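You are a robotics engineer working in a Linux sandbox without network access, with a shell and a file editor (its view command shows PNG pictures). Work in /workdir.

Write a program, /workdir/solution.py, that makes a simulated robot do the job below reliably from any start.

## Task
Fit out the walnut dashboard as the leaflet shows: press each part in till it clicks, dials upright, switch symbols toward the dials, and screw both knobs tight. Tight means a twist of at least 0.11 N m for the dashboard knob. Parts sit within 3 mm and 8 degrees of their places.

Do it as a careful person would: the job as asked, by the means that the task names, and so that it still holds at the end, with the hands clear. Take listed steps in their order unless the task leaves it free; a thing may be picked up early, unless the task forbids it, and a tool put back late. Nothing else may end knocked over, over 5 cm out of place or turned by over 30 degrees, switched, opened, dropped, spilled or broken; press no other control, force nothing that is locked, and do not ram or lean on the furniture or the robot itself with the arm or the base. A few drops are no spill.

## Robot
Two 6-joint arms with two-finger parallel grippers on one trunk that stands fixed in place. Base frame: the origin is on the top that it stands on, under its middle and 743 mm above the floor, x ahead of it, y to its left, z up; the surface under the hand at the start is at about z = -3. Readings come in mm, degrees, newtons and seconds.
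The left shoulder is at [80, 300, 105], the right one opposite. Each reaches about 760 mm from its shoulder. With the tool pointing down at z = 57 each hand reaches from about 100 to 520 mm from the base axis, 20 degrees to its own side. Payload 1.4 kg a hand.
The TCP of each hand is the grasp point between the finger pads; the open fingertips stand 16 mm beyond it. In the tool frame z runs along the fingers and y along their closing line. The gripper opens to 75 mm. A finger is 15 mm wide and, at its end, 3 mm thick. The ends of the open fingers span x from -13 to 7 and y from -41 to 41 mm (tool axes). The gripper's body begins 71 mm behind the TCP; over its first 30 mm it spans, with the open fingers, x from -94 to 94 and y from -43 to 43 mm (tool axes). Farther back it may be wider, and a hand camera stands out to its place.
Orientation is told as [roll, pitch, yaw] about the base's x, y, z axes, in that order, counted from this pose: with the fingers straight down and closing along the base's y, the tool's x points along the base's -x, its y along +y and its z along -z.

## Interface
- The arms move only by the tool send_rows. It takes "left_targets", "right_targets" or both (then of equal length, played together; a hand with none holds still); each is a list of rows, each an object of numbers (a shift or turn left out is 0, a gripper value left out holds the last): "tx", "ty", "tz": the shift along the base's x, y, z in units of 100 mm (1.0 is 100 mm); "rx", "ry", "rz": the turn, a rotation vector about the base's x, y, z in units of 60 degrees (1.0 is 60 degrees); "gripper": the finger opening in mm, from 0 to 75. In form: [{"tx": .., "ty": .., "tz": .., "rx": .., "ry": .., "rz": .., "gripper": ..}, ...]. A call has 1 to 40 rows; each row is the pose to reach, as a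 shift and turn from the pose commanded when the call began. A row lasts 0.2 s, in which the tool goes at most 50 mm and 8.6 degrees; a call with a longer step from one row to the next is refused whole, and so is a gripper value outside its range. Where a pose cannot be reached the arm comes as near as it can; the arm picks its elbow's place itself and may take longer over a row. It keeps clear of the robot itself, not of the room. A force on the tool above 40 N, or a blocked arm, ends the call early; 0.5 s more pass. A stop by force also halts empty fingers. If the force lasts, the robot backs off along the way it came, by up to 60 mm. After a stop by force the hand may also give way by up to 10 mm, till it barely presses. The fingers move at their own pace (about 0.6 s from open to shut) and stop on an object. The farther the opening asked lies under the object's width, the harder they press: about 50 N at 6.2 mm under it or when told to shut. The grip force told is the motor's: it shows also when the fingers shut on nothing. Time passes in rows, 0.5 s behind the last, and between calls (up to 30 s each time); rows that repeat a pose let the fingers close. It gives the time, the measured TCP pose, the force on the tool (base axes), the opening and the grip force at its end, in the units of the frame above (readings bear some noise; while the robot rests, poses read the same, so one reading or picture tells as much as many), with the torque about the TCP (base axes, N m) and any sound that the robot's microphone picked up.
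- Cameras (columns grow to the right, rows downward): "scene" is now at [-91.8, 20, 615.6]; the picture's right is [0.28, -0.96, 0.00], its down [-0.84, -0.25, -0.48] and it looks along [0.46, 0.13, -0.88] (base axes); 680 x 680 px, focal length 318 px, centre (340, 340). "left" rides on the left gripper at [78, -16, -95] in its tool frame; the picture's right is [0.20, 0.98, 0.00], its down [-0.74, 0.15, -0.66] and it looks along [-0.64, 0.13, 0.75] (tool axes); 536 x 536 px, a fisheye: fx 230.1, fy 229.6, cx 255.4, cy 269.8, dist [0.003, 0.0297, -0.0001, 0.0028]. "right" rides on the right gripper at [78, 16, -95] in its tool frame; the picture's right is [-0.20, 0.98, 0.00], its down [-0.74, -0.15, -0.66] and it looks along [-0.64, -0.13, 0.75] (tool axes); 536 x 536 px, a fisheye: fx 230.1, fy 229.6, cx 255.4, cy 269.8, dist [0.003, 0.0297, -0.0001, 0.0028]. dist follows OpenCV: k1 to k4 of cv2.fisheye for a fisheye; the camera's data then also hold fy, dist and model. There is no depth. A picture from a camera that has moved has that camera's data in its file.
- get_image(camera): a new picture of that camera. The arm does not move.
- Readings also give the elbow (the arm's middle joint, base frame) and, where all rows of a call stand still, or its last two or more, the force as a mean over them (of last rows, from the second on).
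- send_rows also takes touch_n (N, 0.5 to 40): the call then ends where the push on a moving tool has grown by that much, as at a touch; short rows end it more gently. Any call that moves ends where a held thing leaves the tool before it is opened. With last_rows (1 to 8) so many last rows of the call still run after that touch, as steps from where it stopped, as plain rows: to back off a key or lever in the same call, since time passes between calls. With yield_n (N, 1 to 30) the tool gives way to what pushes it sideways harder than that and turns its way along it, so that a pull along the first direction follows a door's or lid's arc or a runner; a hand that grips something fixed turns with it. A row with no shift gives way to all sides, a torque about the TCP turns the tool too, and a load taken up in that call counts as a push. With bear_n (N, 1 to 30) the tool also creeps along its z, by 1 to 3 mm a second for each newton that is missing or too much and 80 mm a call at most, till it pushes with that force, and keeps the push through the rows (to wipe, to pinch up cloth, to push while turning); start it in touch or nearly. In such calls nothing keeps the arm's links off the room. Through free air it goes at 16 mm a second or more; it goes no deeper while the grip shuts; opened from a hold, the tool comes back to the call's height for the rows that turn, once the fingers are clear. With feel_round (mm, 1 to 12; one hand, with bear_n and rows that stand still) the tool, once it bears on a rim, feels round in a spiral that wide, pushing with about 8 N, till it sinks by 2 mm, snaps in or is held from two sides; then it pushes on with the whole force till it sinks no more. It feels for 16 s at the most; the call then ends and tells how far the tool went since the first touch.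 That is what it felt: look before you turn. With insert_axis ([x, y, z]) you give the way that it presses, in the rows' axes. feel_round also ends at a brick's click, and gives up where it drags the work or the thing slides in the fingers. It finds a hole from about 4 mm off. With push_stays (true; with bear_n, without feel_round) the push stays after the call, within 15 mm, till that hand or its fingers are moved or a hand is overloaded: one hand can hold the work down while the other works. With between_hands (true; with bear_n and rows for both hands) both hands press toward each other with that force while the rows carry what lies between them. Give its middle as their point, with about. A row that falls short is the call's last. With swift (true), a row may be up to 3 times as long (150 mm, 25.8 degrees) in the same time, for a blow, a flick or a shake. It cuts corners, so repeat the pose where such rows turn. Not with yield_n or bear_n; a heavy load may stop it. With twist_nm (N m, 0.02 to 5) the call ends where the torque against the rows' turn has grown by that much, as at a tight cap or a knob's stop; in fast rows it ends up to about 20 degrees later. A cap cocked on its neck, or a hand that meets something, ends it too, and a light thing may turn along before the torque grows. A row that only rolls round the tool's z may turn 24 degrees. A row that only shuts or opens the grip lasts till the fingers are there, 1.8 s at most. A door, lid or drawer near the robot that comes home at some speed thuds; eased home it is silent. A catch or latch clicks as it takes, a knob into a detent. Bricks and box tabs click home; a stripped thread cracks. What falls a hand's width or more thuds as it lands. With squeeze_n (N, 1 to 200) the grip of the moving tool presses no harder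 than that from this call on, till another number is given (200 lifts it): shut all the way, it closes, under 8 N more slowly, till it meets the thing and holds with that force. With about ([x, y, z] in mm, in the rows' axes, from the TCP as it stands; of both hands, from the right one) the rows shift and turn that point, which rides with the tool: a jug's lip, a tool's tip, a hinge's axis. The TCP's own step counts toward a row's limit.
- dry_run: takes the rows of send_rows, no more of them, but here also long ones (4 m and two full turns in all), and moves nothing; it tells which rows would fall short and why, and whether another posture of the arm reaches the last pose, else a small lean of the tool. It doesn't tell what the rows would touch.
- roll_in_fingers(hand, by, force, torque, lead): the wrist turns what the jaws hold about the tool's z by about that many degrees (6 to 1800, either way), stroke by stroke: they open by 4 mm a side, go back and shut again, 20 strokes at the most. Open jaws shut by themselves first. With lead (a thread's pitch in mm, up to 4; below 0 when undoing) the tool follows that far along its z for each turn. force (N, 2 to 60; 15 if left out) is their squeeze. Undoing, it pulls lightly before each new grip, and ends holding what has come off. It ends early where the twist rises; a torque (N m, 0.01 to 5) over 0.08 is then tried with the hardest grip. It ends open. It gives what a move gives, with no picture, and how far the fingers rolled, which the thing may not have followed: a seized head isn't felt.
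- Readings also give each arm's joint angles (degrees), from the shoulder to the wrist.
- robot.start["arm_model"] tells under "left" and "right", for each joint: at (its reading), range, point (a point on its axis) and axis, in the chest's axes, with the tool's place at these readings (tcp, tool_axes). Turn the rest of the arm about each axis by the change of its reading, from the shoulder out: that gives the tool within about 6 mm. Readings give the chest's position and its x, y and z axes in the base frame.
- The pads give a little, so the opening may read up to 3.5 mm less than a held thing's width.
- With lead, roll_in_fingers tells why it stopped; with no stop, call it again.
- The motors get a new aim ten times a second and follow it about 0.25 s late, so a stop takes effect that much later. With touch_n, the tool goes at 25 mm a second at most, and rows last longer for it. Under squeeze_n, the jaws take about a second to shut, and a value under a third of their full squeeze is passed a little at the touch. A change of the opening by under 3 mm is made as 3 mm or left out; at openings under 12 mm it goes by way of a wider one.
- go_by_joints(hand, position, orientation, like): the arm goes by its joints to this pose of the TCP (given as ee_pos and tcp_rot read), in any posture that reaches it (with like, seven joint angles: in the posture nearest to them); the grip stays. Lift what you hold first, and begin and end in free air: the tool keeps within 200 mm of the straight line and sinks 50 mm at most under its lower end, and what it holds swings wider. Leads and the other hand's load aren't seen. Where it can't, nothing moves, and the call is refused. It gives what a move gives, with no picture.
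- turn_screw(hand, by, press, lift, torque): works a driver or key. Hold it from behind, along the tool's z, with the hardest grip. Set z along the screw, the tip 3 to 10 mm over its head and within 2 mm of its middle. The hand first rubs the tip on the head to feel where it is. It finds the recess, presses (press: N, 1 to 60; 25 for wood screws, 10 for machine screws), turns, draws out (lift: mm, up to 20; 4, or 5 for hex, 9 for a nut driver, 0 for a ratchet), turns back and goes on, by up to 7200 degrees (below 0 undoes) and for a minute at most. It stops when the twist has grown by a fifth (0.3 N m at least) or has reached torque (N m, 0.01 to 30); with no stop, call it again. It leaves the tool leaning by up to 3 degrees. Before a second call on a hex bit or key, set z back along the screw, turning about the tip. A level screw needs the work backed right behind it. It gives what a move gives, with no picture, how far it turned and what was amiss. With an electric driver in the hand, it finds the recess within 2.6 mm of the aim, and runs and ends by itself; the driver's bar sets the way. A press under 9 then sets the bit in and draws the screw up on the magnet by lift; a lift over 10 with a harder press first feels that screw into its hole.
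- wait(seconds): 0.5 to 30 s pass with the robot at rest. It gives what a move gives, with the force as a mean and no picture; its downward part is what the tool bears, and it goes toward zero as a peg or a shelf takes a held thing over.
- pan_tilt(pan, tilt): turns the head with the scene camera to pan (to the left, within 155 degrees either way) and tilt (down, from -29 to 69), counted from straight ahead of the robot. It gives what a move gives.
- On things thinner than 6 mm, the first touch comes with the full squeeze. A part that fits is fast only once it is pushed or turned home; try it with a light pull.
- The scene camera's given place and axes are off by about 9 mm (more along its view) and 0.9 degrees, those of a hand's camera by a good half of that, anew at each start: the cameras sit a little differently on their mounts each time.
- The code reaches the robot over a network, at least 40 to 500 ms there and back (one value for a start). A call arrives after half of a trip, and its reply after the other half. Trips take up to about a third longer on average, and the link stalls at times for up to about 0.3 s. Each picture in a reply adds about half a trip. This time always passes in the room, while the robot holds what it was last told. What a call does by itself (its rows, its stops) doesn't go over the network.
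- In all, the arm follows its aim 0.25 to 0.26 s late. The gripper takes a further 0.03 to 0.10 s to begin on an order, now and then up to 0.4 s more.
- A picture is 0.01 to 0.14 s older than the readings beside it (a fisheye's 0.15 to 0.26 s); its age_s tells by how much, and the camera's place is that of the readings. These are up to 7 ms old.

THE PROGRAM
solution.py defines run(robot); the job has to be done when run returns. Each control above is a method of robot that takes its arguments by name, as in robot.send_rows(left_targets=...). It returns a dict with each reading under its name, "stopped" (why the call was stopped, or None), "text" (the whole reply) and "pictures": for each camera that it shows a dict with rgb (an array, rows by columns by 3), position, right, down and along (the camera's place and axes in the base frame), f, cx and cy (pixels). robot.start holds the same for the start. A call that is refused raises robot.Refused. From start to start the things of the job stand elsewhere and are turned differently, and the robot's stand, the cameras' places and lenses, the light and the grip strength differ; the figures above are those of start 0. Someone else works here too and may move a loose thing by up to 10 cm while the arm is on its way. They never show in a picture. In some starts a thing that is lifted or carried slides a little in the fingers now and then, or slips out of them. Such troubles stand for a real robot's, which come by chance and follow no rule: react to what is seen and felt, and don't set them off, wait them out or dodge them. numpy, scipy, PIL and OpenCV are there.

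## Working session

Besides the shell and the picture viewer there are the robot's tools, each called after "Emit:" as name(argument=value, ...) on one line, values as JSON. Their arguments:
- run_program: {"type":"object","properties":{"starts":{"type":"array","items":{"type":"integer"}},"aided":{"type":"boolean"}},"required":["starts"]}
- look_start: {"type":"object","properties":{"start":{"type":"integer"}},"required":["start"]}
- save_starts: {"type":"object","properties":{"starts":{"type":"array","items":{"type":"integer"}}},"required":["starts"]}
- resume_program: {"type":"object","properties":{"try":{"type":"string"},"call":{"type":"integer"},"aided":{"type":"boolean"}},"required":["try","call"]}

Start 0 reads:
t: 0.0
left_ee_pos: [396.8, 296.5, 104.8]
left_tcp_rot: [-0.3, 1.4, 0.0]
left_wrist_force: [-1.1, 0.9, -0.2]
left_wrist_torque: [0.04, 0.0, 0.01]
left_width: 75.1
left_grip_force: 0.0
left_joint angles: [0.4, 25.7, 0.0, 77.8, 77.8, 89.7, 0.4]
left_elbow: [193.9, 299.1, 343.0]
right_ee_pos: [398.7, -296.1, 120.0]
right_tcp_rot: [0.3, 1.2, 0.1]
right_wrist_force: [-0.1, 0.6, -0.9]
right_wrist_torque: [-0.01, 0.0, -0.01]
right_width: 75.1
right_grip_force: 0.1
right_joint angles: [0.5, 26.0, 0.0, 73.8, 81.3, 89.7, 0.3]
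right_elbow: [196.0, -299.1, 341.9]
chest position: [0.2, -0.1, 105.0]
chest axes: [[1.0, 0.0, 0.0], [0.0, 1.0, 0.0], [0.0, 0.0, 1.0]]
head pan, tilt: [16.4, 61.5]
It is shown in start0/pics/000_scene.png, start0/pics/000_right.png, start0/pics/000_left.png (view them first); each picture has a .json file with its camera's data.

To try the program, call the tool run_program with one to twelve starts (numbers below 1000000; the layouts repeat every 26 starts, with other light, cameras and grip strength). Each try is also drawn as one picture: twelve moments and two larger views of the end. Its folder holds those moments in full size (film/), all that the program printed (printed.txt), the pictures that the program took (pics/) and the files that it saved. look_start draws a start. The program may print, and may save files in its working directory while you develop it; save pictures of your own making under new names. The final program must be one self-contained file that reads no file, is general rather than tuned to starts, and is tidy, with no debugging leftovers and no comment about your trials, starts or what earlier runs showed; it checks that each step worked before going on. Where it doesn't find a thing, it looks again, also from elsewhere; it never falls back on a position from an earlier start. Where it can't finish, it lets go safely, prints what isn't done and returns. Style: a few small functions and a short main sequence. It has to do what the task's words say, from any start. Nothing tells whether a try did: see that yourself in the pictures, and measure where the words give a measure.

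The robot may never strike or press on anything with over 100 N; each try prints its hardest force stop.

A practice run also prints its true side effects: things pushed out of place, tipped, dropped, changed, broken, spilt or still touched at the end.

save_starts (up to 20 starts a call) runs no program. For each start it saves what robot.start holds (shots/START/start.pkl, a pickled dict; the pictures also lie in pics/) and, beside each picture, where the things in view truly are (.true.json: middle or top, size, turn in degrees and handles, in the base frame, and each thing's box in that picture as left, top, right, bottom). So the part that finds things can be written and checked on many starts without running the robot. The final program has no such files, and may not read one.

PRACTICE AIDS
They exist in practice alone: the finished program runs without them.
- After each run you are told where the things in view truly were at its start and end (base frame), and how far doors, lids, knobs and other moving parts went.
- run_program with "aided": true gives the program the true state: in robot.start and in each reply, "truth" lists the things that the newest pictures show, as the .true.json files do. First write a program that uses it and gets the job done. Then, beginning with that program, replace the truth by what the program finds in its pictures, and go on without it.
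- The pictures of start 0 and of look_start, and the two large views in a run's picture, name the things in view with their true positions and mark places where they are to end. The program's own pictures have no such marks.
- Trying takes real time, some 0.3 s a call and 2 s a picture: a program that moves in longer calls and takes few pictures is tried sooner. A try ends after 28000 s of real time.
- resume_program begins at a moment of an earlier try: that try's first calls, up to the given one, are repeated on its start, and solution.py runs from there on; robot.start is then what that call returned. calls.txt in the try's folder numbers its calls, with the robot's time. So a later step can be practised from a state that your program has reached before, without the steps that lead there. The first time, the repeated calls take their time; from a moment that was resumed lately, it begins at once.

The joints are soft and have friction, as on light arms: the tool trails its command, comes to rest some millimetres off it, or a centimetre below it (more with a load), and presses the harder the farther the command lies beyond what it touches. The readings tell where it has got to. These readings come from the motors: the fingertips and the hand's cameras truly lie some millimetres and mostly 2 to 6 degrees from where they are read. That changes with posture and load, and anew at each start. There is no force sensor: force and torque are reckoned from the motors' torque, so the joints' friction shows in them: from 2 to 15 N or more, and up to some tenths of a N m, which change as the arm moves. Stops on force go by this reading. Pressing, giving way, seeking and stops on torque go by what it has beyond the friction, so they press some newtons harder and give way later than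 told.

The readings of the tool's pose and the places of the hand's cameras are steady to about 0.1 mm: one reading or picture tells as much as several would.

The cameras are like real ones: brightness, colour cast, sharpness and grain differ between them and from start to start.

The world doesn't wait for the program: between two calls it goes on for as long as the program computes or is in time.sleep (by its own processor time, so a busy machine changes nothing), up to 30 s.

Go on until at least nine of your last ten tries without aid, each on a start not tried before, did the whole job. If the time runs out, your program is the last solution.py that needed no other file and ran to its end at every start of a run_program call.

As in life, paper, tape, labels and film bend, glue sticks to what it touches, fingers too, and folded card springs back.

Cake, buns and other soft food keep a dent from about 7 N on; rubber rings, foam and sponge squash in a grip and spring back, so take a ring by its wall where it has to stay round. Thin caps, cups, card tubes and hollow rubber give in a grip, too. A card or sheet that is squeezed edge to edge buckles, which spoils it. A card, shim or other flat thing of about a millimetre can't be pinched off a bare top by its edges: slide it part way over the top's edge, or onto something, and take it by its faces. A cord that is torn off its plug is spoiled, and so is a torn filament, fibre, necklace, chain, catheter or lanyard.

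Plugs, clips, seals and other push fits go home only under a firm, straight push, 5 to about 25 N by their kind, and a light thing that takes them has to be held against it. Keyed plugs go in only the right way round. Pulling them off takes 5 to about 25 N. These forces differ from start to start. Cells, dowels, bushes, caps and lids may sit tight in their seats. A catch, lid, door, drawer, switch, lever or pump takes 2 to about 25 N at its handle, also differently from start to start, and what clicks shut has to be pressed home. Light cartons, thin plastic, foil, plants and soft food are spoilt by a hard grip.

```bash
cd /workdir; ls -laR . | head -50; cat start0/pics/*.json; nproc; free -g; python3 -V; pip list 2>/dev/null
```

```text
.:
total 16
drwxr-xr-x  4 agent agent 4096 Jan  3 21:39 .
drwxr-xr-x 22 root  root  4096 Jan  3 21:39 ..
drwxr-xr-x  2 agent agent 4096 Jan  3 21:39 pics
drwxr-xr-x  3 agent agent 4096 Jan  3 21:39 start0

./pics:
total 8
drwxr-xr-x 2 agent agent 4096 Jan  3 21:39 .
drwxr-xr-x 4 agent agent 4096 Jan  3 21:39 ..

./start0:
total 12
drwxr-xr-x 3 agent agent 4096 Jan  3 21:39 .
drwxr-xr-x 4 agent agent 4096 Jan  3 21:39 ..
drwxr-xr-x 2 agent agent 4096 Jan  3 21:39 pics

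./start0/pics:
total 1448
drwxr-xr-x 2 agent agent   4096 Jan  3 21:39 .
drwxr-xr-x 3 agent agent   4096 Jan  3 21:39 ..
-rw-r--r-- 1 agent agent    271 Jan  1  1970 000_left.json
-rw-r--r-- 1 agent agent 361647 Jan  1  1970 000_left.png
-rw-r--r-- 1 agent agent    273 Jan  1  1970 000_right.json
-rw-r--r-- 1 agent agent 383630 Jan  1  1970 000_right.png
-rw-r--r-- 1 agent agent    194 Jan  1  1970 000_scene.json
-rw-r--r-- 1 agent agent 711105 Jan  1  1970 000_scene.png
{"position": [320.7, 279.8, 201.3], "right": [-0.2029, 0.9792, -0.0015], "down": [0.7535, 0.1571, 0.6383], "along": [0.6253, 0.1285, -0.7697], "f": 230.1, "cx": 255.4, "cy": 269.8, "fy": 229.6, "dist": [0.003, 0.0297, -0.0001, 0.0028], "model": "fisheye", "age_s": 0.237}{"position": [322.8, -279.6, 215.8], "right": [0.2007, 0.9796, -0.0006], "down": [0.7512, -0.1535, 0.6419], "along": [0.6288, -0.1293, -0.7667], "f": 230.1, "cx": 255.4, "cy": 269.8, "fy": 229.6, "dist": [0.003, 0.0297, -0.0001, 0.0028], "model": "fisheye", "age_s": 0.172}{"position": [-91.8, 20.0, 615.6], "right": [0.2817, -0.9595, 0.0], "down": [-0.8429, -0.2474, -0.4779], "along": [0.4585, 0.1346, -0.8784], "f": 318.3, "cx": 340.0, "cy": 340.0, "age_s": 0.025}2
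               total        used        free      shared  buff/cache   available
Mem:               3           0           3           0           0           3
Swap:              0           0           0
Python 3.13.15
```

View /workdir/start0/pics/000_scene.png

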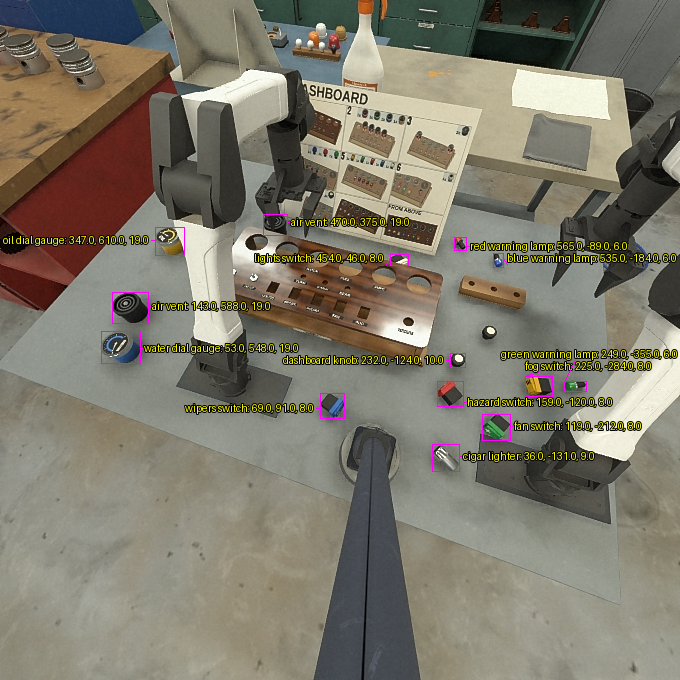

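View /workdir/start0/pics/000_left.png

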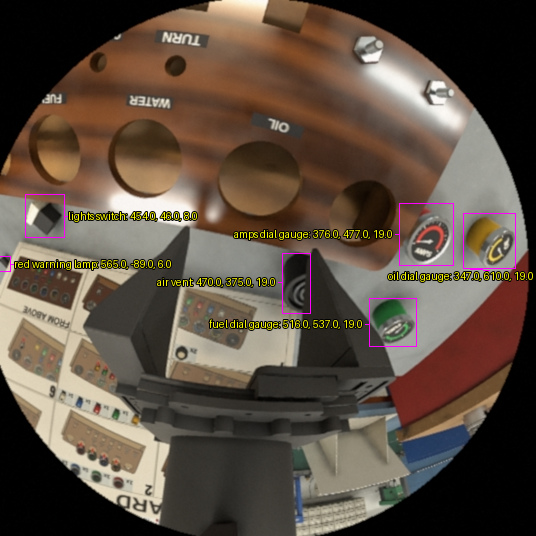

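View /workdir/start0/pics/000_right.png

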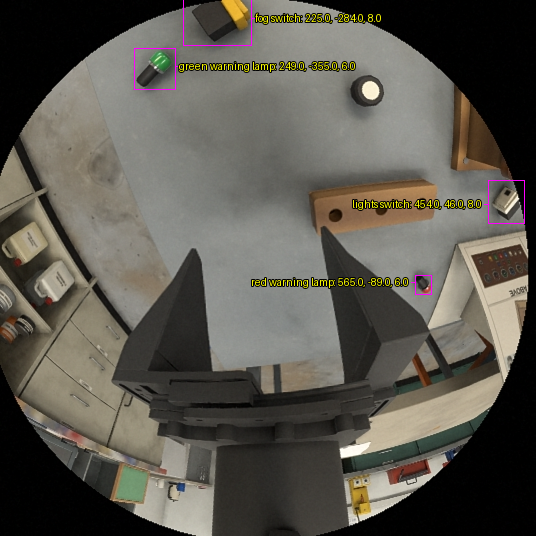

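Emit:
save_starts(starts=[0,1,2,3,4,5,6,7,8,9,10,11,12,13,14,15,16,17,18,19])

```text
shots/0: start.pkl, pics/000_scene.true.json, pics/000_right.true.json, pics/000_left.true.json
shots/1: start.pkl, pics/000_scene.true.json, pics/000_right.true.json, pics/000_left.true.json
shots/2: start.pkl, pics/000_scene.true.json, pics/000_right.true.json, pics/000_left.true.json
shots/3: start.pkl, pics/000_scene.true.json, pics/000_right.true.json, pics/000_left.true.json
shots/4: start.pkl, pics/000_scene.true.json, pics/000_right.true.json, pics/000_left.true.json
shots/5: start.pkl, pics/000_scene.true.json, pics/000_right.true.json, pics/000_left.true.json
shots/6: start.pkl, pics/000_scene.true.json, pics/000_right.true.json, pics/000_left.true.json
shots/7: start.pkl, pics/000_scene.true.json, pics/000_right.true.json, pics/000_left.true.json
shots/8: start.pkl, pics/000_scene.true.json, pics/000_right.true.json, pics/000_left.true.json
shots/9: start.pkl, pics/000_scene.true.json, pics/000_right.true.json, pics/000_left.true.json
shots/10: start.pkl, pics/000_scene.true.json, pics/000_right.true.json, pics/000_left.true.json
shots/11: start.pkl, pics/000_scene.true.json, pics/000_right.true.json, pics/000_left.true.json
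shots/12: start.pkl, pics/000_scene.true.json, pics/000_right.true.json, pics/000_left.true.json
shots/13: start.pkl, pics/000_scene.true.json, pics/000_right.true.json, pics/000_left.true.json
shots/14: start.pkl, pics/000_scene.true.json, pics/000_right.true.json, pics/000_left.true.json
shots/15: start.pkl, pics/000_scene.true.json, pics/000_right.true.json, pics/000_left.true.json
shots/16: start.pkl, pics/000_scene.true.json, pics/000_right.true.json, pics/000_left.true.json
shots/17: start.pkl, pics/000_scene.true.json, pics/000_right.true.json, pics/000_left.true.json
shots/18: start.pkl, pics/000_scene.true.json, pics/000_right.true.json, pics/000_left.true.json
shots/19: start.pkl, pics/000_scene.true.json, pics/000_right.true.json, pics/000_left.true.json
```

```bash
cd /workdir; ls -R shots | head -40; cat shots/0/pics/*.true.json; python3 -c "
import numpy, scipy, PIL, cv2; print(numpy.__version__, scipy.__version__, PIL.__version__, cv2.__version__)
import pkgutil; print([m.name for m in pkgutil.iter_modules() if 'site-packages' in str(m.module_finder)])"; which gcc g++ cc clang
```

```text
shots:
0
1
10
11
12
13
14
15
16
17
18
19
2
3
4
5
6
7
8
9

shots/0:
pics
start.pkl

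shots/0/pics:
000_left.json
000_left.png
000_left.true.json
000_right.json
000_right.png
000_right.true.json
000_scene.json
000_scene.png
000_scene.true.json

shots/1:
pics
start.pkl
{"time_s": 0.0, "things": [{"name": "oil dial gauge", "centre": [347.0, 610.0, 19.0], "size": [58.0, 58.0, 44.0], "yaw": -122.0, "tilt": 0, "foot_top_z": [-3.0, 41.0], "box": [463, 213, 515, 268]}, {"name": "water dial gauge", "centre": [53.0, 548.0, 19.0], "size": [58.0, 58.0, 44.0], "yaw": -3.0, "tilt": 0, "foot_top_z": [-3.0, 41.0]}, {"name": "fuel dial gauge", "centre": [516.0, 537.0, 19.0], "size": [58.0, 58.0, 44.0], "yaw": -23.0, "tilt": 0, "foot_top_z": [-3.0, 41.0], "box": [369, 298, 416, 346]}, {"name": "amps dial gauge", "centre": [376.0, 477.0, 19.0], "size": [58.0, 58.0, 44.0], "yaw": 92.0, "tilt": 0, "foot_top_z": [-3.0, 41.0], "box": [399, 203, 453, 265]}, {"name": "air vent", "centre": [470.0, 375.0, 19.0], "size": [58.0, 58.0, 44.0], "yaw": -73.0, "tilt": 0, "foot_top_z": [-3.0, 41.0], "box": [282, 253, 310, 313]}, {"name": "air vent", "centre": [143.0, 588.0, 19.0], "size": [58.0, 58.0, 44.0], "yaw": -122.0, "tilt": 0, "foot_top_z": [-3.0, 41.0]}, {"name": "lights switch", "centre": [454.0, 46.0, 8.0], "size": [25.0, 34.0, 38.0], "yaw": 46.0, "tilt": 84, "foot_top_z": [-6.0, 23.0], "box": [25, 194, 64, 237]}, {"name": "wipers switch", "centre": [69.0, 91.0, 8.0], "size": [25.0, 34.0, 38.0], "yaw": 70.0, "tilt": 84, "foot_top_z": [-6.0, 23.0]}, {"name": "hazard switch", "centre": [159.0, -120.0, 8.0], "size": [25.0, 34.0, 38.0], "yaw": -126.0, "tilt": 84, "foot_top_z": [-6.0, 23.0]}, {"name": "fan switch", "centre": [119.0, -212.0, 8.0], "size": [25.0, 34.0, 38.0], "yaw": -31.0, "tilt": 84, "foot_top_z": [-6.0, 23.0]}, {"name": "fog switch", "centre": [225.0, -284.0, 8.0], "size":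 [25.0, 34.0, 38.0], "yaw": -75.0, "tilt": 84, "foot_top_z": [-6.0, 23.0]}, {"name": "green warning lamp", "centre": [249.0, -355.0, 6.0], "size": [19.0, 19.0, 36.0], "yaw": -66.0, "tilt": 90, "foot_top_z": [-3.0, 16.0]}, {"name": "red warning lamp", "centre": [565.0, -89.0, 6.0], "size": [19.0, 19.0, 36.0], "yaw": -143.0, "tilt": 90, "foot_top_z": [-3.0, 16.0], "box": [-1, 256, 10, 271]}, {"name": "blue warning lamp", "centre": [535.0, -184.0, 6.0], "size": [19.0, 19.0, 36.0], "yaw": 19.0, "tilt": 90, "foot_top_z": [-3.0, 16.0]}, {"name": "cigar lighter", "centre": [36.0, -131.0, 9.0], "size": [27.0, 27.0, 42.0], "yaw": -119.0, "tilt": 83, "foot_top_z": [-7.0, 25.0]}, {"name": "dashboard knob", "centre": [232.0, -124.0, 10.0], "size": [28.0, 28.0, 26.0], "yaw": 146.0, "tilt": 0, "foot_top_z": [-3.0, 23.0]}]}{"time_s": 0.0, "things": [{"name": "oil dial gauge", "centre": [347.0, 610.0, 19.0], "size": [58.0, 58.0, 44.0], "yaw": -122.0, "tilt": 0, "foot_top_z": [-3.0, 41.0]}, {"name": "water dial gauge", "centre": [53.0, 548.0, 19.0], "size": [58.0, 58.0, 44.0], "yaw": -3.0, "tilt": 0, "foot_top_z": [-3.0, 41.0]}, {"name": "fuel dial gauge", "centre": [516.0, 537.0, 19.0], "size": [58.0, 58.0, 44.0], "yaw": -23.0, "tilt": 0, "foot_top_z": [-3.0, 41.0]}, {"name": "amps dial gauge", "centre": [376.0, 477.0, 19.0], "size": [58.0, 58.0, 44.0], "yaw": 92.0, "tilt": 0, "foot_top_z": [-3.0, 41.0]}, {"name": "air vent", "centre": [470.0, 375.0, 19.0], "size": [58.0, 58.0, 44.0], "yaw": -73.0, "tilt": 0, "foot_top_z": [-3.0, 41.0]}, {"name": "air vent", "centre": [143.0, 588.0, 19.0], "size": [58.0, 58.0, 44.0], "yaw": -122.0, "tilt": 0, "foot_top_z": [-3.0, 41.0]}, {"name": "lights switch", "centre": [454.0, 46.0, 8.0], "size": [25.0, 34.0, 38.0], "yaw": 46.0, "tilt": 84, "foot_top_z":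 [-6.0, 23.0], "box": [488, 180, 524, 223]}, {"name": "wipers switch", "centre": [69.0, 91.0, 8.0], "size": [25.0, 34.0, 38.0], "yaw": 70.0, "tilt": 84, "foot_top_z": [-6.0, 23.0]}, {"name": "hazard switch", "centre": [159.0, -120.0, 8.0], "size": [25.0, 34.0, 38.0], "yaw": -126.0, "tilt": 84, "foot_top_z": [-6.0, 23.0]}, {"name": "fan switch", "centre": [119.0, -212.0, 8.0], "size": [25.0, 34.0, 38.0], "yaw": -31.0, "tilt": 84, "foot_top_z": [-6.0, 23.0]}, {"name": "fog switch", "centre": [225.0, -284.0, 8.0], "size": [25.0, 34.0, 38.0], "yaw": -75.0, "tilt": 84, "foot_top_z": [-6.0, 23.0], "box": [183, -6, 251, 45]}, {"name": "green warning lamp", "centre": [249.0, -355.0, 6.0], "size": [19.0, 19.0, 36.0], "yaw": -66.0, "tilt": 90, "foot_top_z": [-3.0, 16.0], "box": [134, 48, 175, 89]}, {"name": "red warning lamp", "centre": [565.0, -89.0, 6.0], "size": [19.0, 19.0, 36.0], "yaw": -143.0, "tilt": 90, "foot_top_z": [-3.0, 16.0], "box": [415, 275, 431, 294]}, {"name": "blue warning lamp", "centre": [535.0, -184.0, 6.0], "size": [19.0, 19.0, 36.0], "yaw": 19.0, "tilt": 90, "foot_top_z": [-3.0, 16.0]}, {"name": "cigar lighter", "centre": [36.0, -131.0, 9.0], "size": [27.0, 27.0, 42.0], "yaw": -119.0, "tilt": 83, "foot_top_z": [-7.0, 25.0]}, {"name": "dashboard knob", "centre": [232.0, -124.0, 10.0], "size": [28.0, 28.0, 26.0], "yaw": 146.0, "tilt": 0, "foot_top_z": [-3.0, 23.0]}]}{"time_s": 0.0, "things": [{"name": "oil dial gauge", "centre": [347.0, 610.0, 19.0], "size": [58.0, 58.0, 44.0], "yaw": -122.0, "tilt": 0, "foot_top_z": [-3.0, 41.0], "box": [155, 227, 184, 255]}, {"name": "water dial gauge", "centre": [53.0, 548.0, 19.0], "size": [58.0, 58.0, 44.0], "yaw": -3.0, "tilt": 0, "foot_top_z": [-3.0, 41.0], "box": [101, 331, 140, 363]}, {"name": "fuel dial gauge", "centre":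 [516.0, 537.0, 19.0], "size": [58.0, 58.0, 44.0], "yaw": -23.0, "tilt": 0, "foot_top_z": [-3.0, 41.0]}, {"name": "amps dial gauge", "centre": [376.0, 477.0, 19.0], "size": [58.0, 58.0, 44.0], "yaw": 92.0, "tilt": 0, "foot_top_z": [-3.0, 41.0]}, {"name": "air vent", "centre": [470.0, 375.0, 19.0], "size": [58.0, 58.0, 44.0], "yaw": -73.0, "tilt": 0, "foot_top_z": [-3.0, 41.0], "box": [263, 214, 287, 235]}, {"name": "air vent", "centre": [143.0, 588.0, 19.0], "size": [58.0, 58.0, 44.0], "yaw": -122.0, "tilt": 0, "foot_top_z": [-3.0, 41.0], "box": [112, 292, 148, 323]}, {"name": "lights switch", "centre": [454.0, 46.0, 8.0], "size": [25.0, 34.0, 38.0], "yaw": 46.0, "tilt": 84, "foot_top_z": [-6.0, 23.0], "box": [390, 254, 408, 265]}, {"name": "wipers switch", "centre": [69.0, 91.0, 8.0], "size": [25.0, 34.0, 38.0], "yaw": 70.0, "tilt": 84, "foot_top_z": [-6.0, 23.0], "box": [320, 393, 344, 418]}, {"name": "hazard switch", "centre": [159.0, -120.0, 8.0], "size": [25.0, 34.0, 38.0], "yaw": -126.0, "tilt": 84, "foot_top_z": [-6.0, 23.0], "box": [437, 381, 463, 406]}, {"name": "fan switch", "centre": [119.0, -212.0, 8.0], "size": [25.0, 34.0, 38.0], "yaw": -31.0, "tilt": 84, "foot_top_z": [-6.0, 23.0], "box": [482, 414, 510, 440]}, {"name": "fog switch", "centre": [225.0, -284.0, 8.0], "size": [25.0, 34.0, 38.0], "yaw": -75.0, "tilt": 84, "foot_top_z": [-6.0, 23.0], "box": [525, 376, 552, 396]}, {"name": "green warning lamp", "centre": [249.0, -355.0, 6.0], "size": [19.0, 19.0, 36.0], "yaw": -66.0, "tilt": 90, "foot_top_z": [-3.0, 16.0], "box": [564, 381, 586, 391]}, {"name": "red warning lamp", "centre": [565.0, -89.0, 6.0], "size": [19.0, 19.0, 36.0], "yaw": -143.0, "tilt": 90, "foot_top_z": [-3.0, 16.0], "box": [454, 237, 466, 250]}, {"name": "blue warning lamp", "centre":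 [535.0, -184.0, 6.0], "size": [19.0, 19.0, 36.0], "yaw": 19.0, "tilt": 90, "foot_top_z": [-3.0, 16.0], "box": [493, 253, 503, 267]}, {"name": "cigar lighter", "centre": [36.0, -131.0, 9.0], "size": [27.0, 27.0, 42.0], "yaw": -119.0, "tilt": 83, "foot_top_z": [-7.0, 25.0], "box": [432, 444, 459, 471]}, {"name": "dashboard knob", "centre": [232.0, -124.0, 10.0], "size": [28.0, 28.0, 26.0], "yaw": 146.0, "tilt": 0, "foot_top_z": [-3.0, 23.0], "box": [450, 353, 465, 367]}]}2.3.5 1.16.1 12.3.0 4.12.0
['OpenGL', 'PIL', 'absl', 'etils', 'fsspec', 'glfw', 'importlib_resources', 'mujoco', 'numpy', 'scipy', 'typing_extensions', 'zipp']which: no gcc in (/usr/local/sbin:/usr/local/bin:/usr/sbin:/usr/bin:/sbin:/bin)
which: no g++ in (/usr/local/sbin:/usr/local/bin:/usr/sbin:/usr/bin:/sbin:/bin)
which: no cc in (/usr/local/sbin:/usr/local/bin:/usr/sbin:/usr/bin:/sbin:/bin)
which: no clang in (/usr/local/sbin:/usr/local/bin:/usr/sbin:/usr/bin:/sbin:/bin)
```

Emit:
save_starts(starts=[20,21,22,23,24,25])

```text
shots/20: start.pkl, pics/000_scene.true.json, pics/000_right.true.json, pics/000_left.true.json
shots/21: start.pkl, pics/000_scene.true.json, pics/000_right.true.json, pics/000_left.true.json
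shots/22: start.pkl, pics/000_scene.true.json, pics/000_right.true.json, pics/000_left.true.json
shots/23: start.pkl, pics/000_scene.true.json, pics/000_right.true.json, pics/000_left.true.json
shots/24: start.pkl, pics/000_scene.true.json, pics/000_right.true.json, pics/000_left.true.json
shots/25: start.pkl, pics/000_scene.true.json, pics/000_right.true.json, pics/000_left.true.json
```

```bash
cd /workdir; python3 -c "
import pickle, pprint
s=pickle.load(open('shots/0/start.pkl','rb'))
for k,v in s.items():
    if k=='pictures':
        for c,p in v.items(): print(c,{a:(b if a!='rgb' else b.shape) for a,b in p.items()})
    else: print(k, ':', v)
"
mkdir -p v; python3 -c "
import cv2, numpy as np
for j in range(0,2):
  ims=[cv2.imread(f'shots/{i}/pics/000_scene.png')[40:560] for i in range(j*6,j*6+6)]
  cv2.imwrite(f'v/m{j}.png',np.vstack([np.hstack(ims[:3]),np.hstack(ims[3:])]))
"
```

```text
stopped : None
text : t: 0.0
left_ee_pos: [396.8, 296.5, 104.8]
left_tcp_rot: [-0.3, 1.4, 0.0]
left_wrist_force: [-1.1, 0.9, -0.2]
left_wrist_torque: [0.04, 0.0, 0.01]
left_width: 75.1
left_grip_force: 0.0
left_joint angles: [0.4, 25.7, 0.0, 77.8, 77.8, 89.7, 0.4]
left_elbow: [193.9, 299.1, 343.0]
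right_ee_pos: [398.7, -296.1, 120.0]
right_tcp_rot: [0.3, 1.2, 0.1]
right_wrist_force: [-0.1, 0.6, -0.9]
right_wrist_torque: [-0.01, 0.0, -0.01]
right_width: 75.1
right_grip_force: 0.1
right_joint angles: [0.5, 26.0, 0.0, 73.8, 81.3, 89.7, 0.3]
right_elbow: [196.0, -299.1, 341.9]
chest position: [0.2, -0.1, 105.0]
chest axes: [[1.0, 0.0, 0.0], [0.0, 1.0, 0.0], [0.0, 0.0, 1.0]]
head pan, tilt: [16.4, 61.5]
t : 0.0
left_ee_pos : [396.8, 296.5, 104.8]
left_tcp_rot : [-0.3, 1.4, 0.0]
left_wrist_force : [-1.1, 0.9, -0.2]
left_wrist_torque : [0.04, 0.0, 0.01]
left_width : 75.1
left_grip_force : 0.0
left_joint angles : [0.4, 25.7, 0.0, 77.8, 77.8, 89.7, 0.4]
left_elbow : [193.9, 299.1, 343.0]
right_ee_pos : [398.7, -296.1, 120.0]
right_tcp_rot : [0.3, 1.2, 0.1]
right_wrist_force : [-0.1, 0.6, -0.9]
right_wrist_torque : [-0.01, 0.0, -0.01]
right_width : 75.1
right_grip_force : 0.1
right_joint angles : [0.5, 26.0, 0.0, 73.8, 81.3, 89.7, 0.3]
right_elbow : [196.0, -299.1, 341.9]
chest position : [0.2, -0.1, 105.0]
chest axes : [[1.0, 0.0, 0.0], [0.0, 1.0, 0.0], [0.0, 0.0, 1.0]]
head pan, tilt : [16.4, 61.5]
scene {'position': array([-91.8,  20. , 615.6]), 'right': array([ 0.2817, -0.9595,  0.    ]), 'down': array([-0.8429, -0.2474, -0.4779]), 'along': array([ 0.4585,  0.1346, -0.8784]), 'f': 318.3, 'cx': 340.0, 'cy': 340.0, 'age_s': 0.025, 'rgb': (680, 680, 3)}
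right {'position': array([ 322.8, -279.6,  215.8]), 'right': array([ 2.007e-01,  9.796e-01, -6.000e-04]), 'down': array([ 0.7512, -0.1535,  0.6419]), 'along': array([ 0.6288, -0.1293, -0.7667]), 'f': 230.1, 'cx': 255.4, 'cy': 269.8, 'fy': 229.6, 'dist': array([ 0.003 ,  0.0297, -0.0001,  0.0028]), 'model': 'fisheye', 'age_s': 0.172, 'rgb': (536, 536, 3)}
left {'position': array([320.7, 279.8, 201.3]), 'right': array([-0.2029,  0.9792, -0.0015]), 'down': array([0.7535, 0.1571, 0.6383]), 'along': array([ 0.6253,  0.1285, -0.7697]), 'f': 230.1, 'cx': 255.4, 'cy': 269.8, 'fy': 229.6, 'dist': array([ 0.003 ,  0.0297, -0.0001,  0.0028]), 'model': 'fisheye', 'age_s': 0.237, 'rgb': (536, 536, 3)}
arm_model : {'left': {'at': [0.41, 25.69, 0.0, 77.85, 77.84, 89.74, 0.41], 'range': [[-148.0, 173.0], [-88.0, 118.0], [0.0, 0.0], [2.0, 175.0], [-88.0, 88.0], [2.0, 178.0], [-118.0, 118.0]], 'point': [[60.0, 300.0, -40.9], [80.0, 299.8, 0.0], [80.0, 299.8, 0.0], [194.4, 299.0, 237.9], [446.7, 297.2, 238.9], [484.4, 296.9, 164.0], [444.0, 297.1, 129.7]], 'axis': [[0.0, 0.0, -1.0], [0.0072, 1.0, 0.0], [0.0, 0.0, 0.0], [0.0072, 1.0, 0.0], [0.0072, 1.0, 0.0], [0.9997, -0.0072, -0.0241], [0.0241, 0.0044, 0.9997]], 'slides': [False, False, False, False, False, False, False], 'tcp': [396.9, 296.5, -0.2], 'tool_axes': [[-0.9997, 0.0, 0.0241], [-0.0001, 1.0, -0.0044], [-0.0241, -0.0044, -0.9997]]}, 'right': {'at': [0.46, 26.02, 0.0, 73.82, 81.32, 89.68, 0.33], 'range': [[-148.0, 173.0], [-88.0, 118.0], [0.0, 0.0], [2.0, 175.0], [-88.0, 88.0], [2.0, 178.0], [-118.0, 118.0]], 'point': [[60.0, -300.0, -40.9], [80.0, -299.8, 0.0], [80.0, -299.8, 0.0], [195.8, -298.9, 237.3], [447.5, -296.9, 254.5], [485.5, -296.6, 179.7], [445.2, -296.7, 145.2]], 'axis': [[0.0, 0.0, 1.0], [-0.008, 1.0, 0.0], [0.0, 0.0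, 0.0], [-0.008, 1.0, 0.0], [-0.008, 1.0, 0.0], [-0.9998, -0.008, 0.0203], [-0.0203, 0.0054, -0.9998]], 'slides': [False, False, False, False, False, False, False], 'tcp': [398.6, -296.1, 15.1], 'tool_axes': [[-0.9998, -0.0021, 0.0203], [-0.002, 1.0, 0.0054], [-0.0203, 0.0054, -0.9998]]}}
```

View /workdir/v/m0.png

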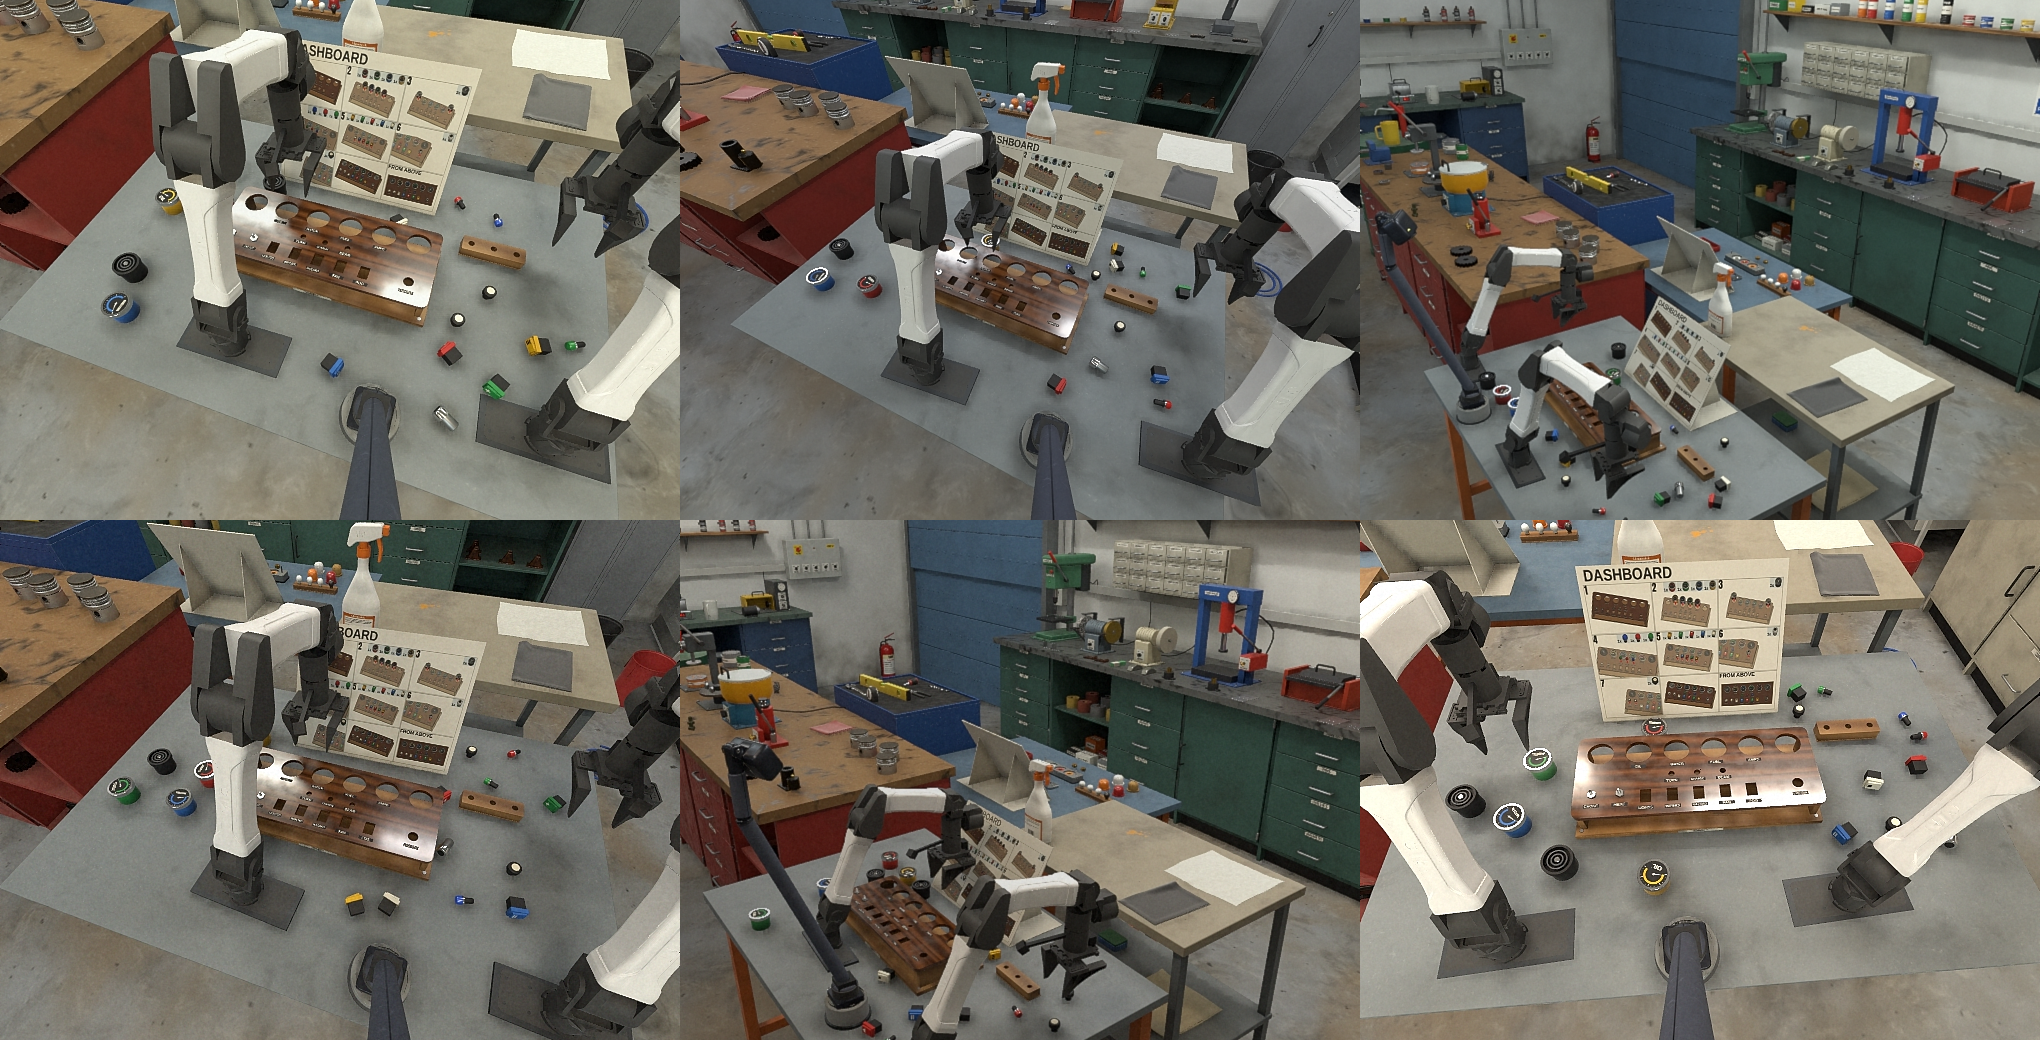

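```bash
cd /workdir; python3 -c "
import pickle, json, numpy as np
np.set_printoptions(suppress=True,precision=2,linewidth=200)
for i in range(26):
    s=pickle.load(open(f'shots/{i}/start.pkl','rb'))
    p=s['pictures']
    print(i,list(p),p['scene']['position'],p['scene']['along'],p['scene']['f'],p['scene']['rgb'].shape,p['scene'].get('dist'),s.get('head pan, tilt'),s['left_ee_pos'],s['right_ee_pos'],s['chest position'],s['arm_model']['left']['point'][0])
    for h in ('left','right'): print('     ',h,p[h]['f'],p[h].get('fy'),p[h]['cx'],p[h]['cy'],p[h].get('dist'),p[h]['rgb'].shape, p[h]['position']-np.array(s[h+'_ee_pos']))
"

```

```text
0 ['scene', 'right', 'left'] [-91.8  20.  615.6] [ 0.46  0.13 -0.88] 318.3 (680, 680, 3) None [16.4, 61.5] [396.8, 296.5, 104.8] [398.7, -296.1, 120.0] [0.2, -0.1, 105.0] [60.0, 300.0, -40.9]
      left 230.1 229.6 255.4 269.8 [ 0.    0.03 -0.    0.  ] (536, 536, 3) [-76.1 -16.7  96.5]
      right 230.1 229.6 255.4 269.8 [ 0.    0.03 -0.    0.  ] (536, 536, 3) [-75.9  16.5  95.8]
1 ['scene', 'right', 'left'] [-84.9  24.5 623.8] [ 0.54  0.18 -0.82] 268.6 (680, 680, 3) None [18.1, 55.3] [396.8, 296.5, 109.5] [397.4, -296.6, 116.8] [0.0, 0.1, 105.0] [60.0, 300.0, -40.9]
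      left 230.1 229.6 255.4 269.8 [ 0.    0.03 -0.    0.  ] (536, 536, 3) [-75.6 -16.9  96.7]
      right 230.1 229.6 255.4 269.8 [ 0.    0.03 -0.    0.  ] (536, 536, 3) [-74.2  16.9  96.9]
2 ['scene', 'right', 'left'] [ -306.9 -1916.3  1300. ] [ 0.44  0.78 -0.44] 677.7 (680, 680, 3) None None [397.2, 296.6, 109.7] [187.2, -630.1, 117.3] [-0.1, 0.0, 105.0] [60.0, 300.0, -40.9]
      left 230.1 229.6 255.4 269.8 [ 0.    0.03 -0.    0.  ] (536, 536, 3) [-75.7 -16.7  96.6]
      right 230.1 229.6 255.4 269.8 [ 0.    0.03 -0.    0.  ] (536, 536, 3) [-77.3  19.6  94. ]
3 ['scene', 'right', 'left'] [-88.7  27.5 620.8] [ 0.5   0.19 -0.84] 315.2 (680, 680, 3) None [21.1, 57.5] [396.7, 295.9, 107.3] [397.6, -296.8, 115.8] [-0.2, 0.1, 104.9] [60.0, 300.0, -40.9]
      left 230.1 229.6 255.4 269.8 [ 0.    0.03 -0.    0.  ] (536, 536, 3) [-75.7 -16.3  96.7]
      right 230.1 229.6 255.4 269.8 [ 0.    0.03 -0.    0.  ] (536, 536, 3) [-74.2  16.8  97. ]
4 ['scene', 'right', 'left'] [ -406.6 -1386.3  1142.5] [ 0.49  0.77 -0.41] 723.6 (680, 680, 3) None None [396.2, 297.3, 109.3] [397.3, -296.4, 117.1] [0.2, -0.0, 104.9] [60.0, 300.0, -40.9]
      left 230.1 229.6 255.4 269.8 [ 0.    0.03 -0.    0.  ] (536, 536, 3) [-75.5 -17.1  96.9]
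      right 230.1 229.6 255.4 269.8 [ 0.    0.03 -0.    0.  ] (536, 536, 3) [-74.1  16.6  97. ]
5 ['scene', 'right', 'left'] [-90.6 -10.1 614.8] [ 0.46 -0.07 -0.88] 347.8 (680, 680, 3) None [-8.2, 62.2] [397.9, 296.8, 110.2] [187.7, -628.2, 117.4] [-0.0, 0.0, 104.9] [60.0, 300.0, -40.9]
      left 230.1 229.6 255.4 269.8 [ 0.    0.03 -0.    0.  ] (536, 536, 3) [-76.2 -16.6  96.4]
      right 230.1 229.6 255.4 269.8 [ 0.    0.03 -0.    0.  ] (536, 536, 3) [-77.8  18.8  93.9]
6 ['scene', 'right', 'left'] [ -197.9 -1695.6  1320.2] [ 0.45  0.76 -0.47] 736.9 (680, 680, 3) None None [396.3, 296.5, 109.0] [202.3, -623.5, 117.2] [-0.0, -0.0, 104.9] [60.0, 300.0, -40.9]
      left 230.1 229.6 255.4 269.8 [ 0.    0.03 -0.    0.  ] (536, 536, 3) [-75.6 -16.9  97. ]
      right 230.1 229.6 255.4 269.8 [ 0.    0.03 -0.    0.  ] (536, 536, 3) [-77.4  19.   93.8]
7 ['scene', 'right', 'left'] [-99.2 -18.9 609.5] [ 0.38 -0.12 -0.92] 288.6 (680, 680, 3) None [-17.3, 66.7] [396.7, 296.9, 109.9] [187.3, -629.6, 117.2] [-0.1, -0.1, 105.0] [60.0, 300.0, -40.9]
      left 230.1 229.6 255.4 269.8 [ 0.    0.03 -0.    0.  ] (536, 536, 3) [-75.9 -17.3  96.7]
      right 230.1 229.6 255.4 269.8 [ 0.    0.03 -0.    0.  ] (536, 536, 3) [-77.4  19.1  94.3]
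8 ['scene', 'right', 'left'] [-92.5 -25.5 616.6] [ 0.46 -0.17 -0.87] 331.4 (680, 680, 3) None [-20.7, 60.6] [396.0, 296.1, 115.0] [397.2, -296.5, 122.6] [-0.2, -0.1, 105.0] [60.0, 300.0, -40.9]
      left 230.1 229.6 255.4 269.8 [ 0.    0.03 -0.    0.  ] (536, 536, 3) [-75.6 -16.8  97.4]
      right 230.1 229.6 255.4 269.8 [ 0.    0.03 -0.    0.  ] (536, 536, 3) [-75.5  16.8  96.3]
9 ['scene', 'right', 'left'] [-1078.   2932.2   981.6] [ 0.72 -0.65 -0.23] 566.4 (680, 680, 3) None None [394.6, 296.6, 111.8] [397.5, -296.4, 117.3] [0.1, 0.1, 105.0] [60.0, 300.0, -40.9]
      left 230.1 229.6 255.4 269.8 [ 0.    0.03 -0.    0.  ] (536, 536, 3) [-75.1 -16.7  97.4]
      right 230.1 229.6 255.4 269.8 [ 0.    0.03 -0.    0.  ] (536, 536, 3) [-74.2  16.6  97. ]
10 ['scene', 'right', 'left'] [-94.2  22.9 614.4] [ 0.44  0.15 -0.89] 322.4 (680, 680, 3) None [19.2, 62.5] [397.0, 296.2, 109.5] [396.9, -296.8, 118.1] [-0.1, 0.2, 105.0] [60.0, 300.0, -40.9]
      left 230.1 229.6 255.4 269.8 [ 0.    0.03 -0.    0.  ] (536, 536, 3) [-76.1 -16.7  96.4]
      right 230.1 229.6 255.4 269.8 [ 0.    0.03 -0.    0.  ] (536, 536, 3) [-73.9  17.   97. ]
11 ['scene', 'right', 'left'] [-84.1 -24.  624.4] [ 0.55 -0.17 -0.82] 346.8 (680, 680, 3) None [-17.6, 54.8] [397.2, 296.8, 110.1] [187.6, -628.8, 117.4] [-0.1, -0.1, 105.0] [60.0, 300.0, -40.9]
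      left 230.1 229.6 255.4 269.8 [ 0.    0.03 -0.    0.  ] (536, 536, 3) [-75.9 -16.8  96.6]
      right 230.1 229.6 255.4 269.8 [ 0.    0.03 -0.    0.  ] (536, 536, 3) [-77.4  19.   93.9]
12 ['scene', 'right', 'left'] [-84.5 -13.  621. ] [ 0.53 -0.09 -0.84] 255.3 (680, 680, 3) None [-9.8, 57.3] [395.2, 296.4, 110.0] [188.6, -629.7, 117.3] [0.1, -0.1, 104.9] [60.0, 300.0, -40.9]
      left 230.1 229.6 255.4 269.8 [ 0.    0.03 -0.    0.  ] (536, 536, 3) [-75.2 -16.4  97.3]
      right 230.1 229.6 255.4 269.8 [ 0.    0.03 -0.    0.  ] (536, 536, 3) [-78.1  19.5  93.6]
13 ['scene', 'right', 'left'] [-84.7 -24.5 623.9] [ 0.54 -0.18 -0.82] 263.6 (680, 680, 3) None [-18.0, 55.2] [397.3, 296.5, 109.9] [187.7, -629.2, 117.7] [-0.0, -0.1, 105.0] [60.0, 300.0, -40.9]
      left 230.1 229.6 255.4 269.8 [ 0.    0.03 -0.    0.  ] (536, 536, 3) [-76.  -16.6  96.7]
      right 230.1 229.6 255.4 269.8 [ 0.    0.03 -0.    0.  ] (536, 536, 3) [-77.   19.   93.6]
14 ['scene', 'right', 'left'] [-864.8 3615.5 1138.7] [ 0.58 -0.78 -0.22] 637.5 (680, 680, 3) None None [396.8, 296.2, 115.0] [398.3, -296.9, 122.7] [-0.1, -0.0, 105.0] [60.0, 300.0, -40.9]
      left 230.1 229.6 255.4 269.8 [ 0.    0.03 -0.    0.  ] (536, 536, 3) [-75.7 -16.8  96.6]
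      right 230.1 229.6 255.4 269.8 [ 0.    0.03 -0.    0.  ] (536, 536, 3) [-75.9  16.   95.5]
15 ['scene', 'right', 'left'] [-94.7  28.3 615.8] [ 0.44  0.19 -0.88] 338.7 (680, 680, 3) None [23.5, 61.3] [392.4, 296.3, 110.4] [397.2, -296.8, 116.8] [-0.0, -0.0, 105.1] [60.0, 300.0, -40.9]
      left 230.1 229.6 255.4 269.8 [ 0.    0.03 -0.    0.  ] (536, 536, 3) [-74.1 -16.7  98.1]
      right 230.1 229.6 255.4 269.8 [ 0.    0.03 -0.    0.  ] (536, 536, 3) [-74.4  17.2  96.9]
16 ['scene', 'right', 'left'] [ -451.2 -1668.3  1519.8] [ 0.5   0.68 -0.53] 714.9 (680, 680, 3) None None [398.1, 296.6, 110.2] [187.2, -629.3, 116.4] [-0.0, -0.0, 105.0] [60.0, 300.0, -40.9]
      left 230.1 229.6 255.4 269.8 [ 0.    0.03 -0.    0.  ] (536, 536, 3) [-76.  -17.1  96.6]
      right 230.1 229.6 255.4 269.8 [ 0.    0.03 -0.    0.  ] (536, 536, 3) [-77.   18.8  94. ]
17 ['scene', 'right', 'left'] [-99.  -21.9 610.4] [ 0.38 -0.14 -0.91] 346.4 (680, 680, 3) None [-19.8, 65.9] [397.7, 296.4, 110.5] [395.5, -297.1, 119.1] [-0.0, 0.1, 105.0] [60.0, 300.0, -40.9]
      left 230.1 229.6 255.4 269.8 [ 0.    0.03 -0.    0.  ] (536, 536, 3) [-76.5 -16.4  96.5]
      right 230.1 229.6 255.4 269.8 [ 0.    0.03 -0.    0.  ] (536, 536, 3) [-73.5  17.3  97.4]
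18 ['scene', 'right', 'left'] [ -590.1 -1914.1   770.1] [ 0.56  0.79 -0.25] 686.8 (680, 680, 3) None None [396.5, 296.6, 110.0] [397.5, -296.4, 117.6] [-0.1, 0.0, 105.1] [60.0, 300.0, -40.9]
      left 230.1 229.6 255.4 269.8 [ 0.    0.03 -0.    0.  ] (536, 536, 3) [-75.6 -17.   96.6]
      right 230.1 229.6 255.4 269.8 [ 0.    0.03 -0.    0.  ] (536, 536, 3) [-74.7  16.8  96.7]
19 ['scene', 'right', 'left'] [-85.4 -10.1 619.7] [ 0.52 -0.07 -0.85] 327.6 (680, 680, 3) None [-7.7, 58.3] [397.9, 296.4, 108.5] [397.1, -296.3, 116.6] [0.1, -0.1, 104.9] [60.0, 300.0, -40.9]
      left 230.1 229.6 255.4 269.8 [ 0.    0.03 -0.    0.  ] (536, 536, 3) [-76.2 -16.8  96.5]
      right 230.1 229.6 255.4 269.8 [ 0.    0.03 -0.    0.  ] (536, 536, 3) [-73.8  16.7  97.2]
20 ['scene', 'right', 'left'] [-97.5 -18.9 610.8] [ 0.4  -0.12 -0.91] 281.0 (680, 680, 3) None [-16.8, 65.5] [398.6, 296.5, 108.1] [187.8, -628.5, 117.0] [0.0, -0.2, 105.1] [60.0, 300.0, -40.9]
      left 230.1 229.6 255.4 269.8 [ 0.    0.03 -0.    0.  ] (536, 536, 3) [-76.5 -16.6  96.4]
      right 230.1 229.6 255.4 269.8 [ 0.    0.03 -0.    0.  ] (536, 536, 3) [-77.5  18.9  93.9]
21 ['scene', 'right', 'left'] [-94.2 -23.7 614.6] [ 0.44 -0.16 -0.89] 306.1 (680, 680, 3) None [-19.8, 62.3] [392.6, 297.1, 110.4] [397.5, -296.8, 117.2] [-0.0, 0.1, 104.9] [60.0, 300.0, -40.9]
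      left 230.1 229.6 255.4 269.8 [ 0.    0.03 -0.    0.  ] (536, 536, 3) [-74.3 -17.1  98. ]
      right 230.1 229.6 255.4 269.8 [ 0.    0.03 -0.    0.  ] (536, 536, 3) [-74.   17.1  96.9]
22 ['scene', 'right', 'left'] [-87.1  19.1 619.7] [ 0.51  0.13 -0.85] 271.9 (680, 680, 3) None [14.7, 58.3] [395.3, 297.1, 109.8] [396.8, -296.3, 117.6] [0.2, -0.1, 104.9] [60.0, 300.0, -40.9]
      left 230.1 229.6 255.4 269.8 [ 0.    0.03 -0.    0.  ] (536, 536, 3) [-75.3 -17.1  97.4]
      right 230.1 229.6 255.4 269.8 [ 0.    0.03 -0.    0.  ] (536, 536, 3) [-74.   16.5  97.5]
23 ['scene', 'right', 'left'] [-88.4  -2.  616.2] [ 0.48 -0.01 -0.88] 258.3 (680, 680, 3) None [-1.6, 61.1] [397.6, 296.4, 109.3] [398.0, -296.9, 117.0] [0.0, 0.2, 105.0] [60.0, 300.0, -40.9]
      left 230.1 229.6 255.4 269.8 [ 0.    0.03 -0.    0.  ] (536, 536, 3) [-76.  -16.8  96.8]
      right 230.1 229.6 255.4 269.8 [ 0.    0.03 -0.    0.  ] (536, 536, 3) [-74.6  17.   96.8]
24 ['scene', 'right', 'left'] [-95.2  17.5 612.3] [ 0.42  0.11 -0.9 ] 305.7 (680, 680, 3) None [15.1, 64.3] [397.2, 296.3, 111.3] [394.3, -296.3, 120.0] [0.1, -0.0, 105.0] [60.0, 300.0, -40.9]
      left 230.1 229.6 255.4 269.8 [ 0.    0.03 -0.    0.  ] (536, 536, 3) [-76.  -16.7  96.7]
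      right 230.1 229.6 255.4 269.8 [ 0.    0.03 -0.    0.  ] (536, 536, 3) [-73.3  16.4  97.7]
25 ['scene', 'right', 'left'] [-88.5  10.1 616.7] [ 0.49  0.07 -0.87] 319.6 (680, 680, 3) None [8.0, 60.7] [396.8, 296.3, 109.9] [397.6, -298.8, 117.4] [-0.0, 0.1, 105.0] [60.0, 300.0, -40.9]
      left 230.1 229.6 255.4 269.8 [ 0.    0.03 -0.    0.  ] (536, 536, 3) [-75.6 -16.6  97.1]
      right 230.1 229.6 255.4 269.8 [ 0.    0.03 -0.    0.  ] (536, 536, 3) [-74.4  17.9  96.6]
```

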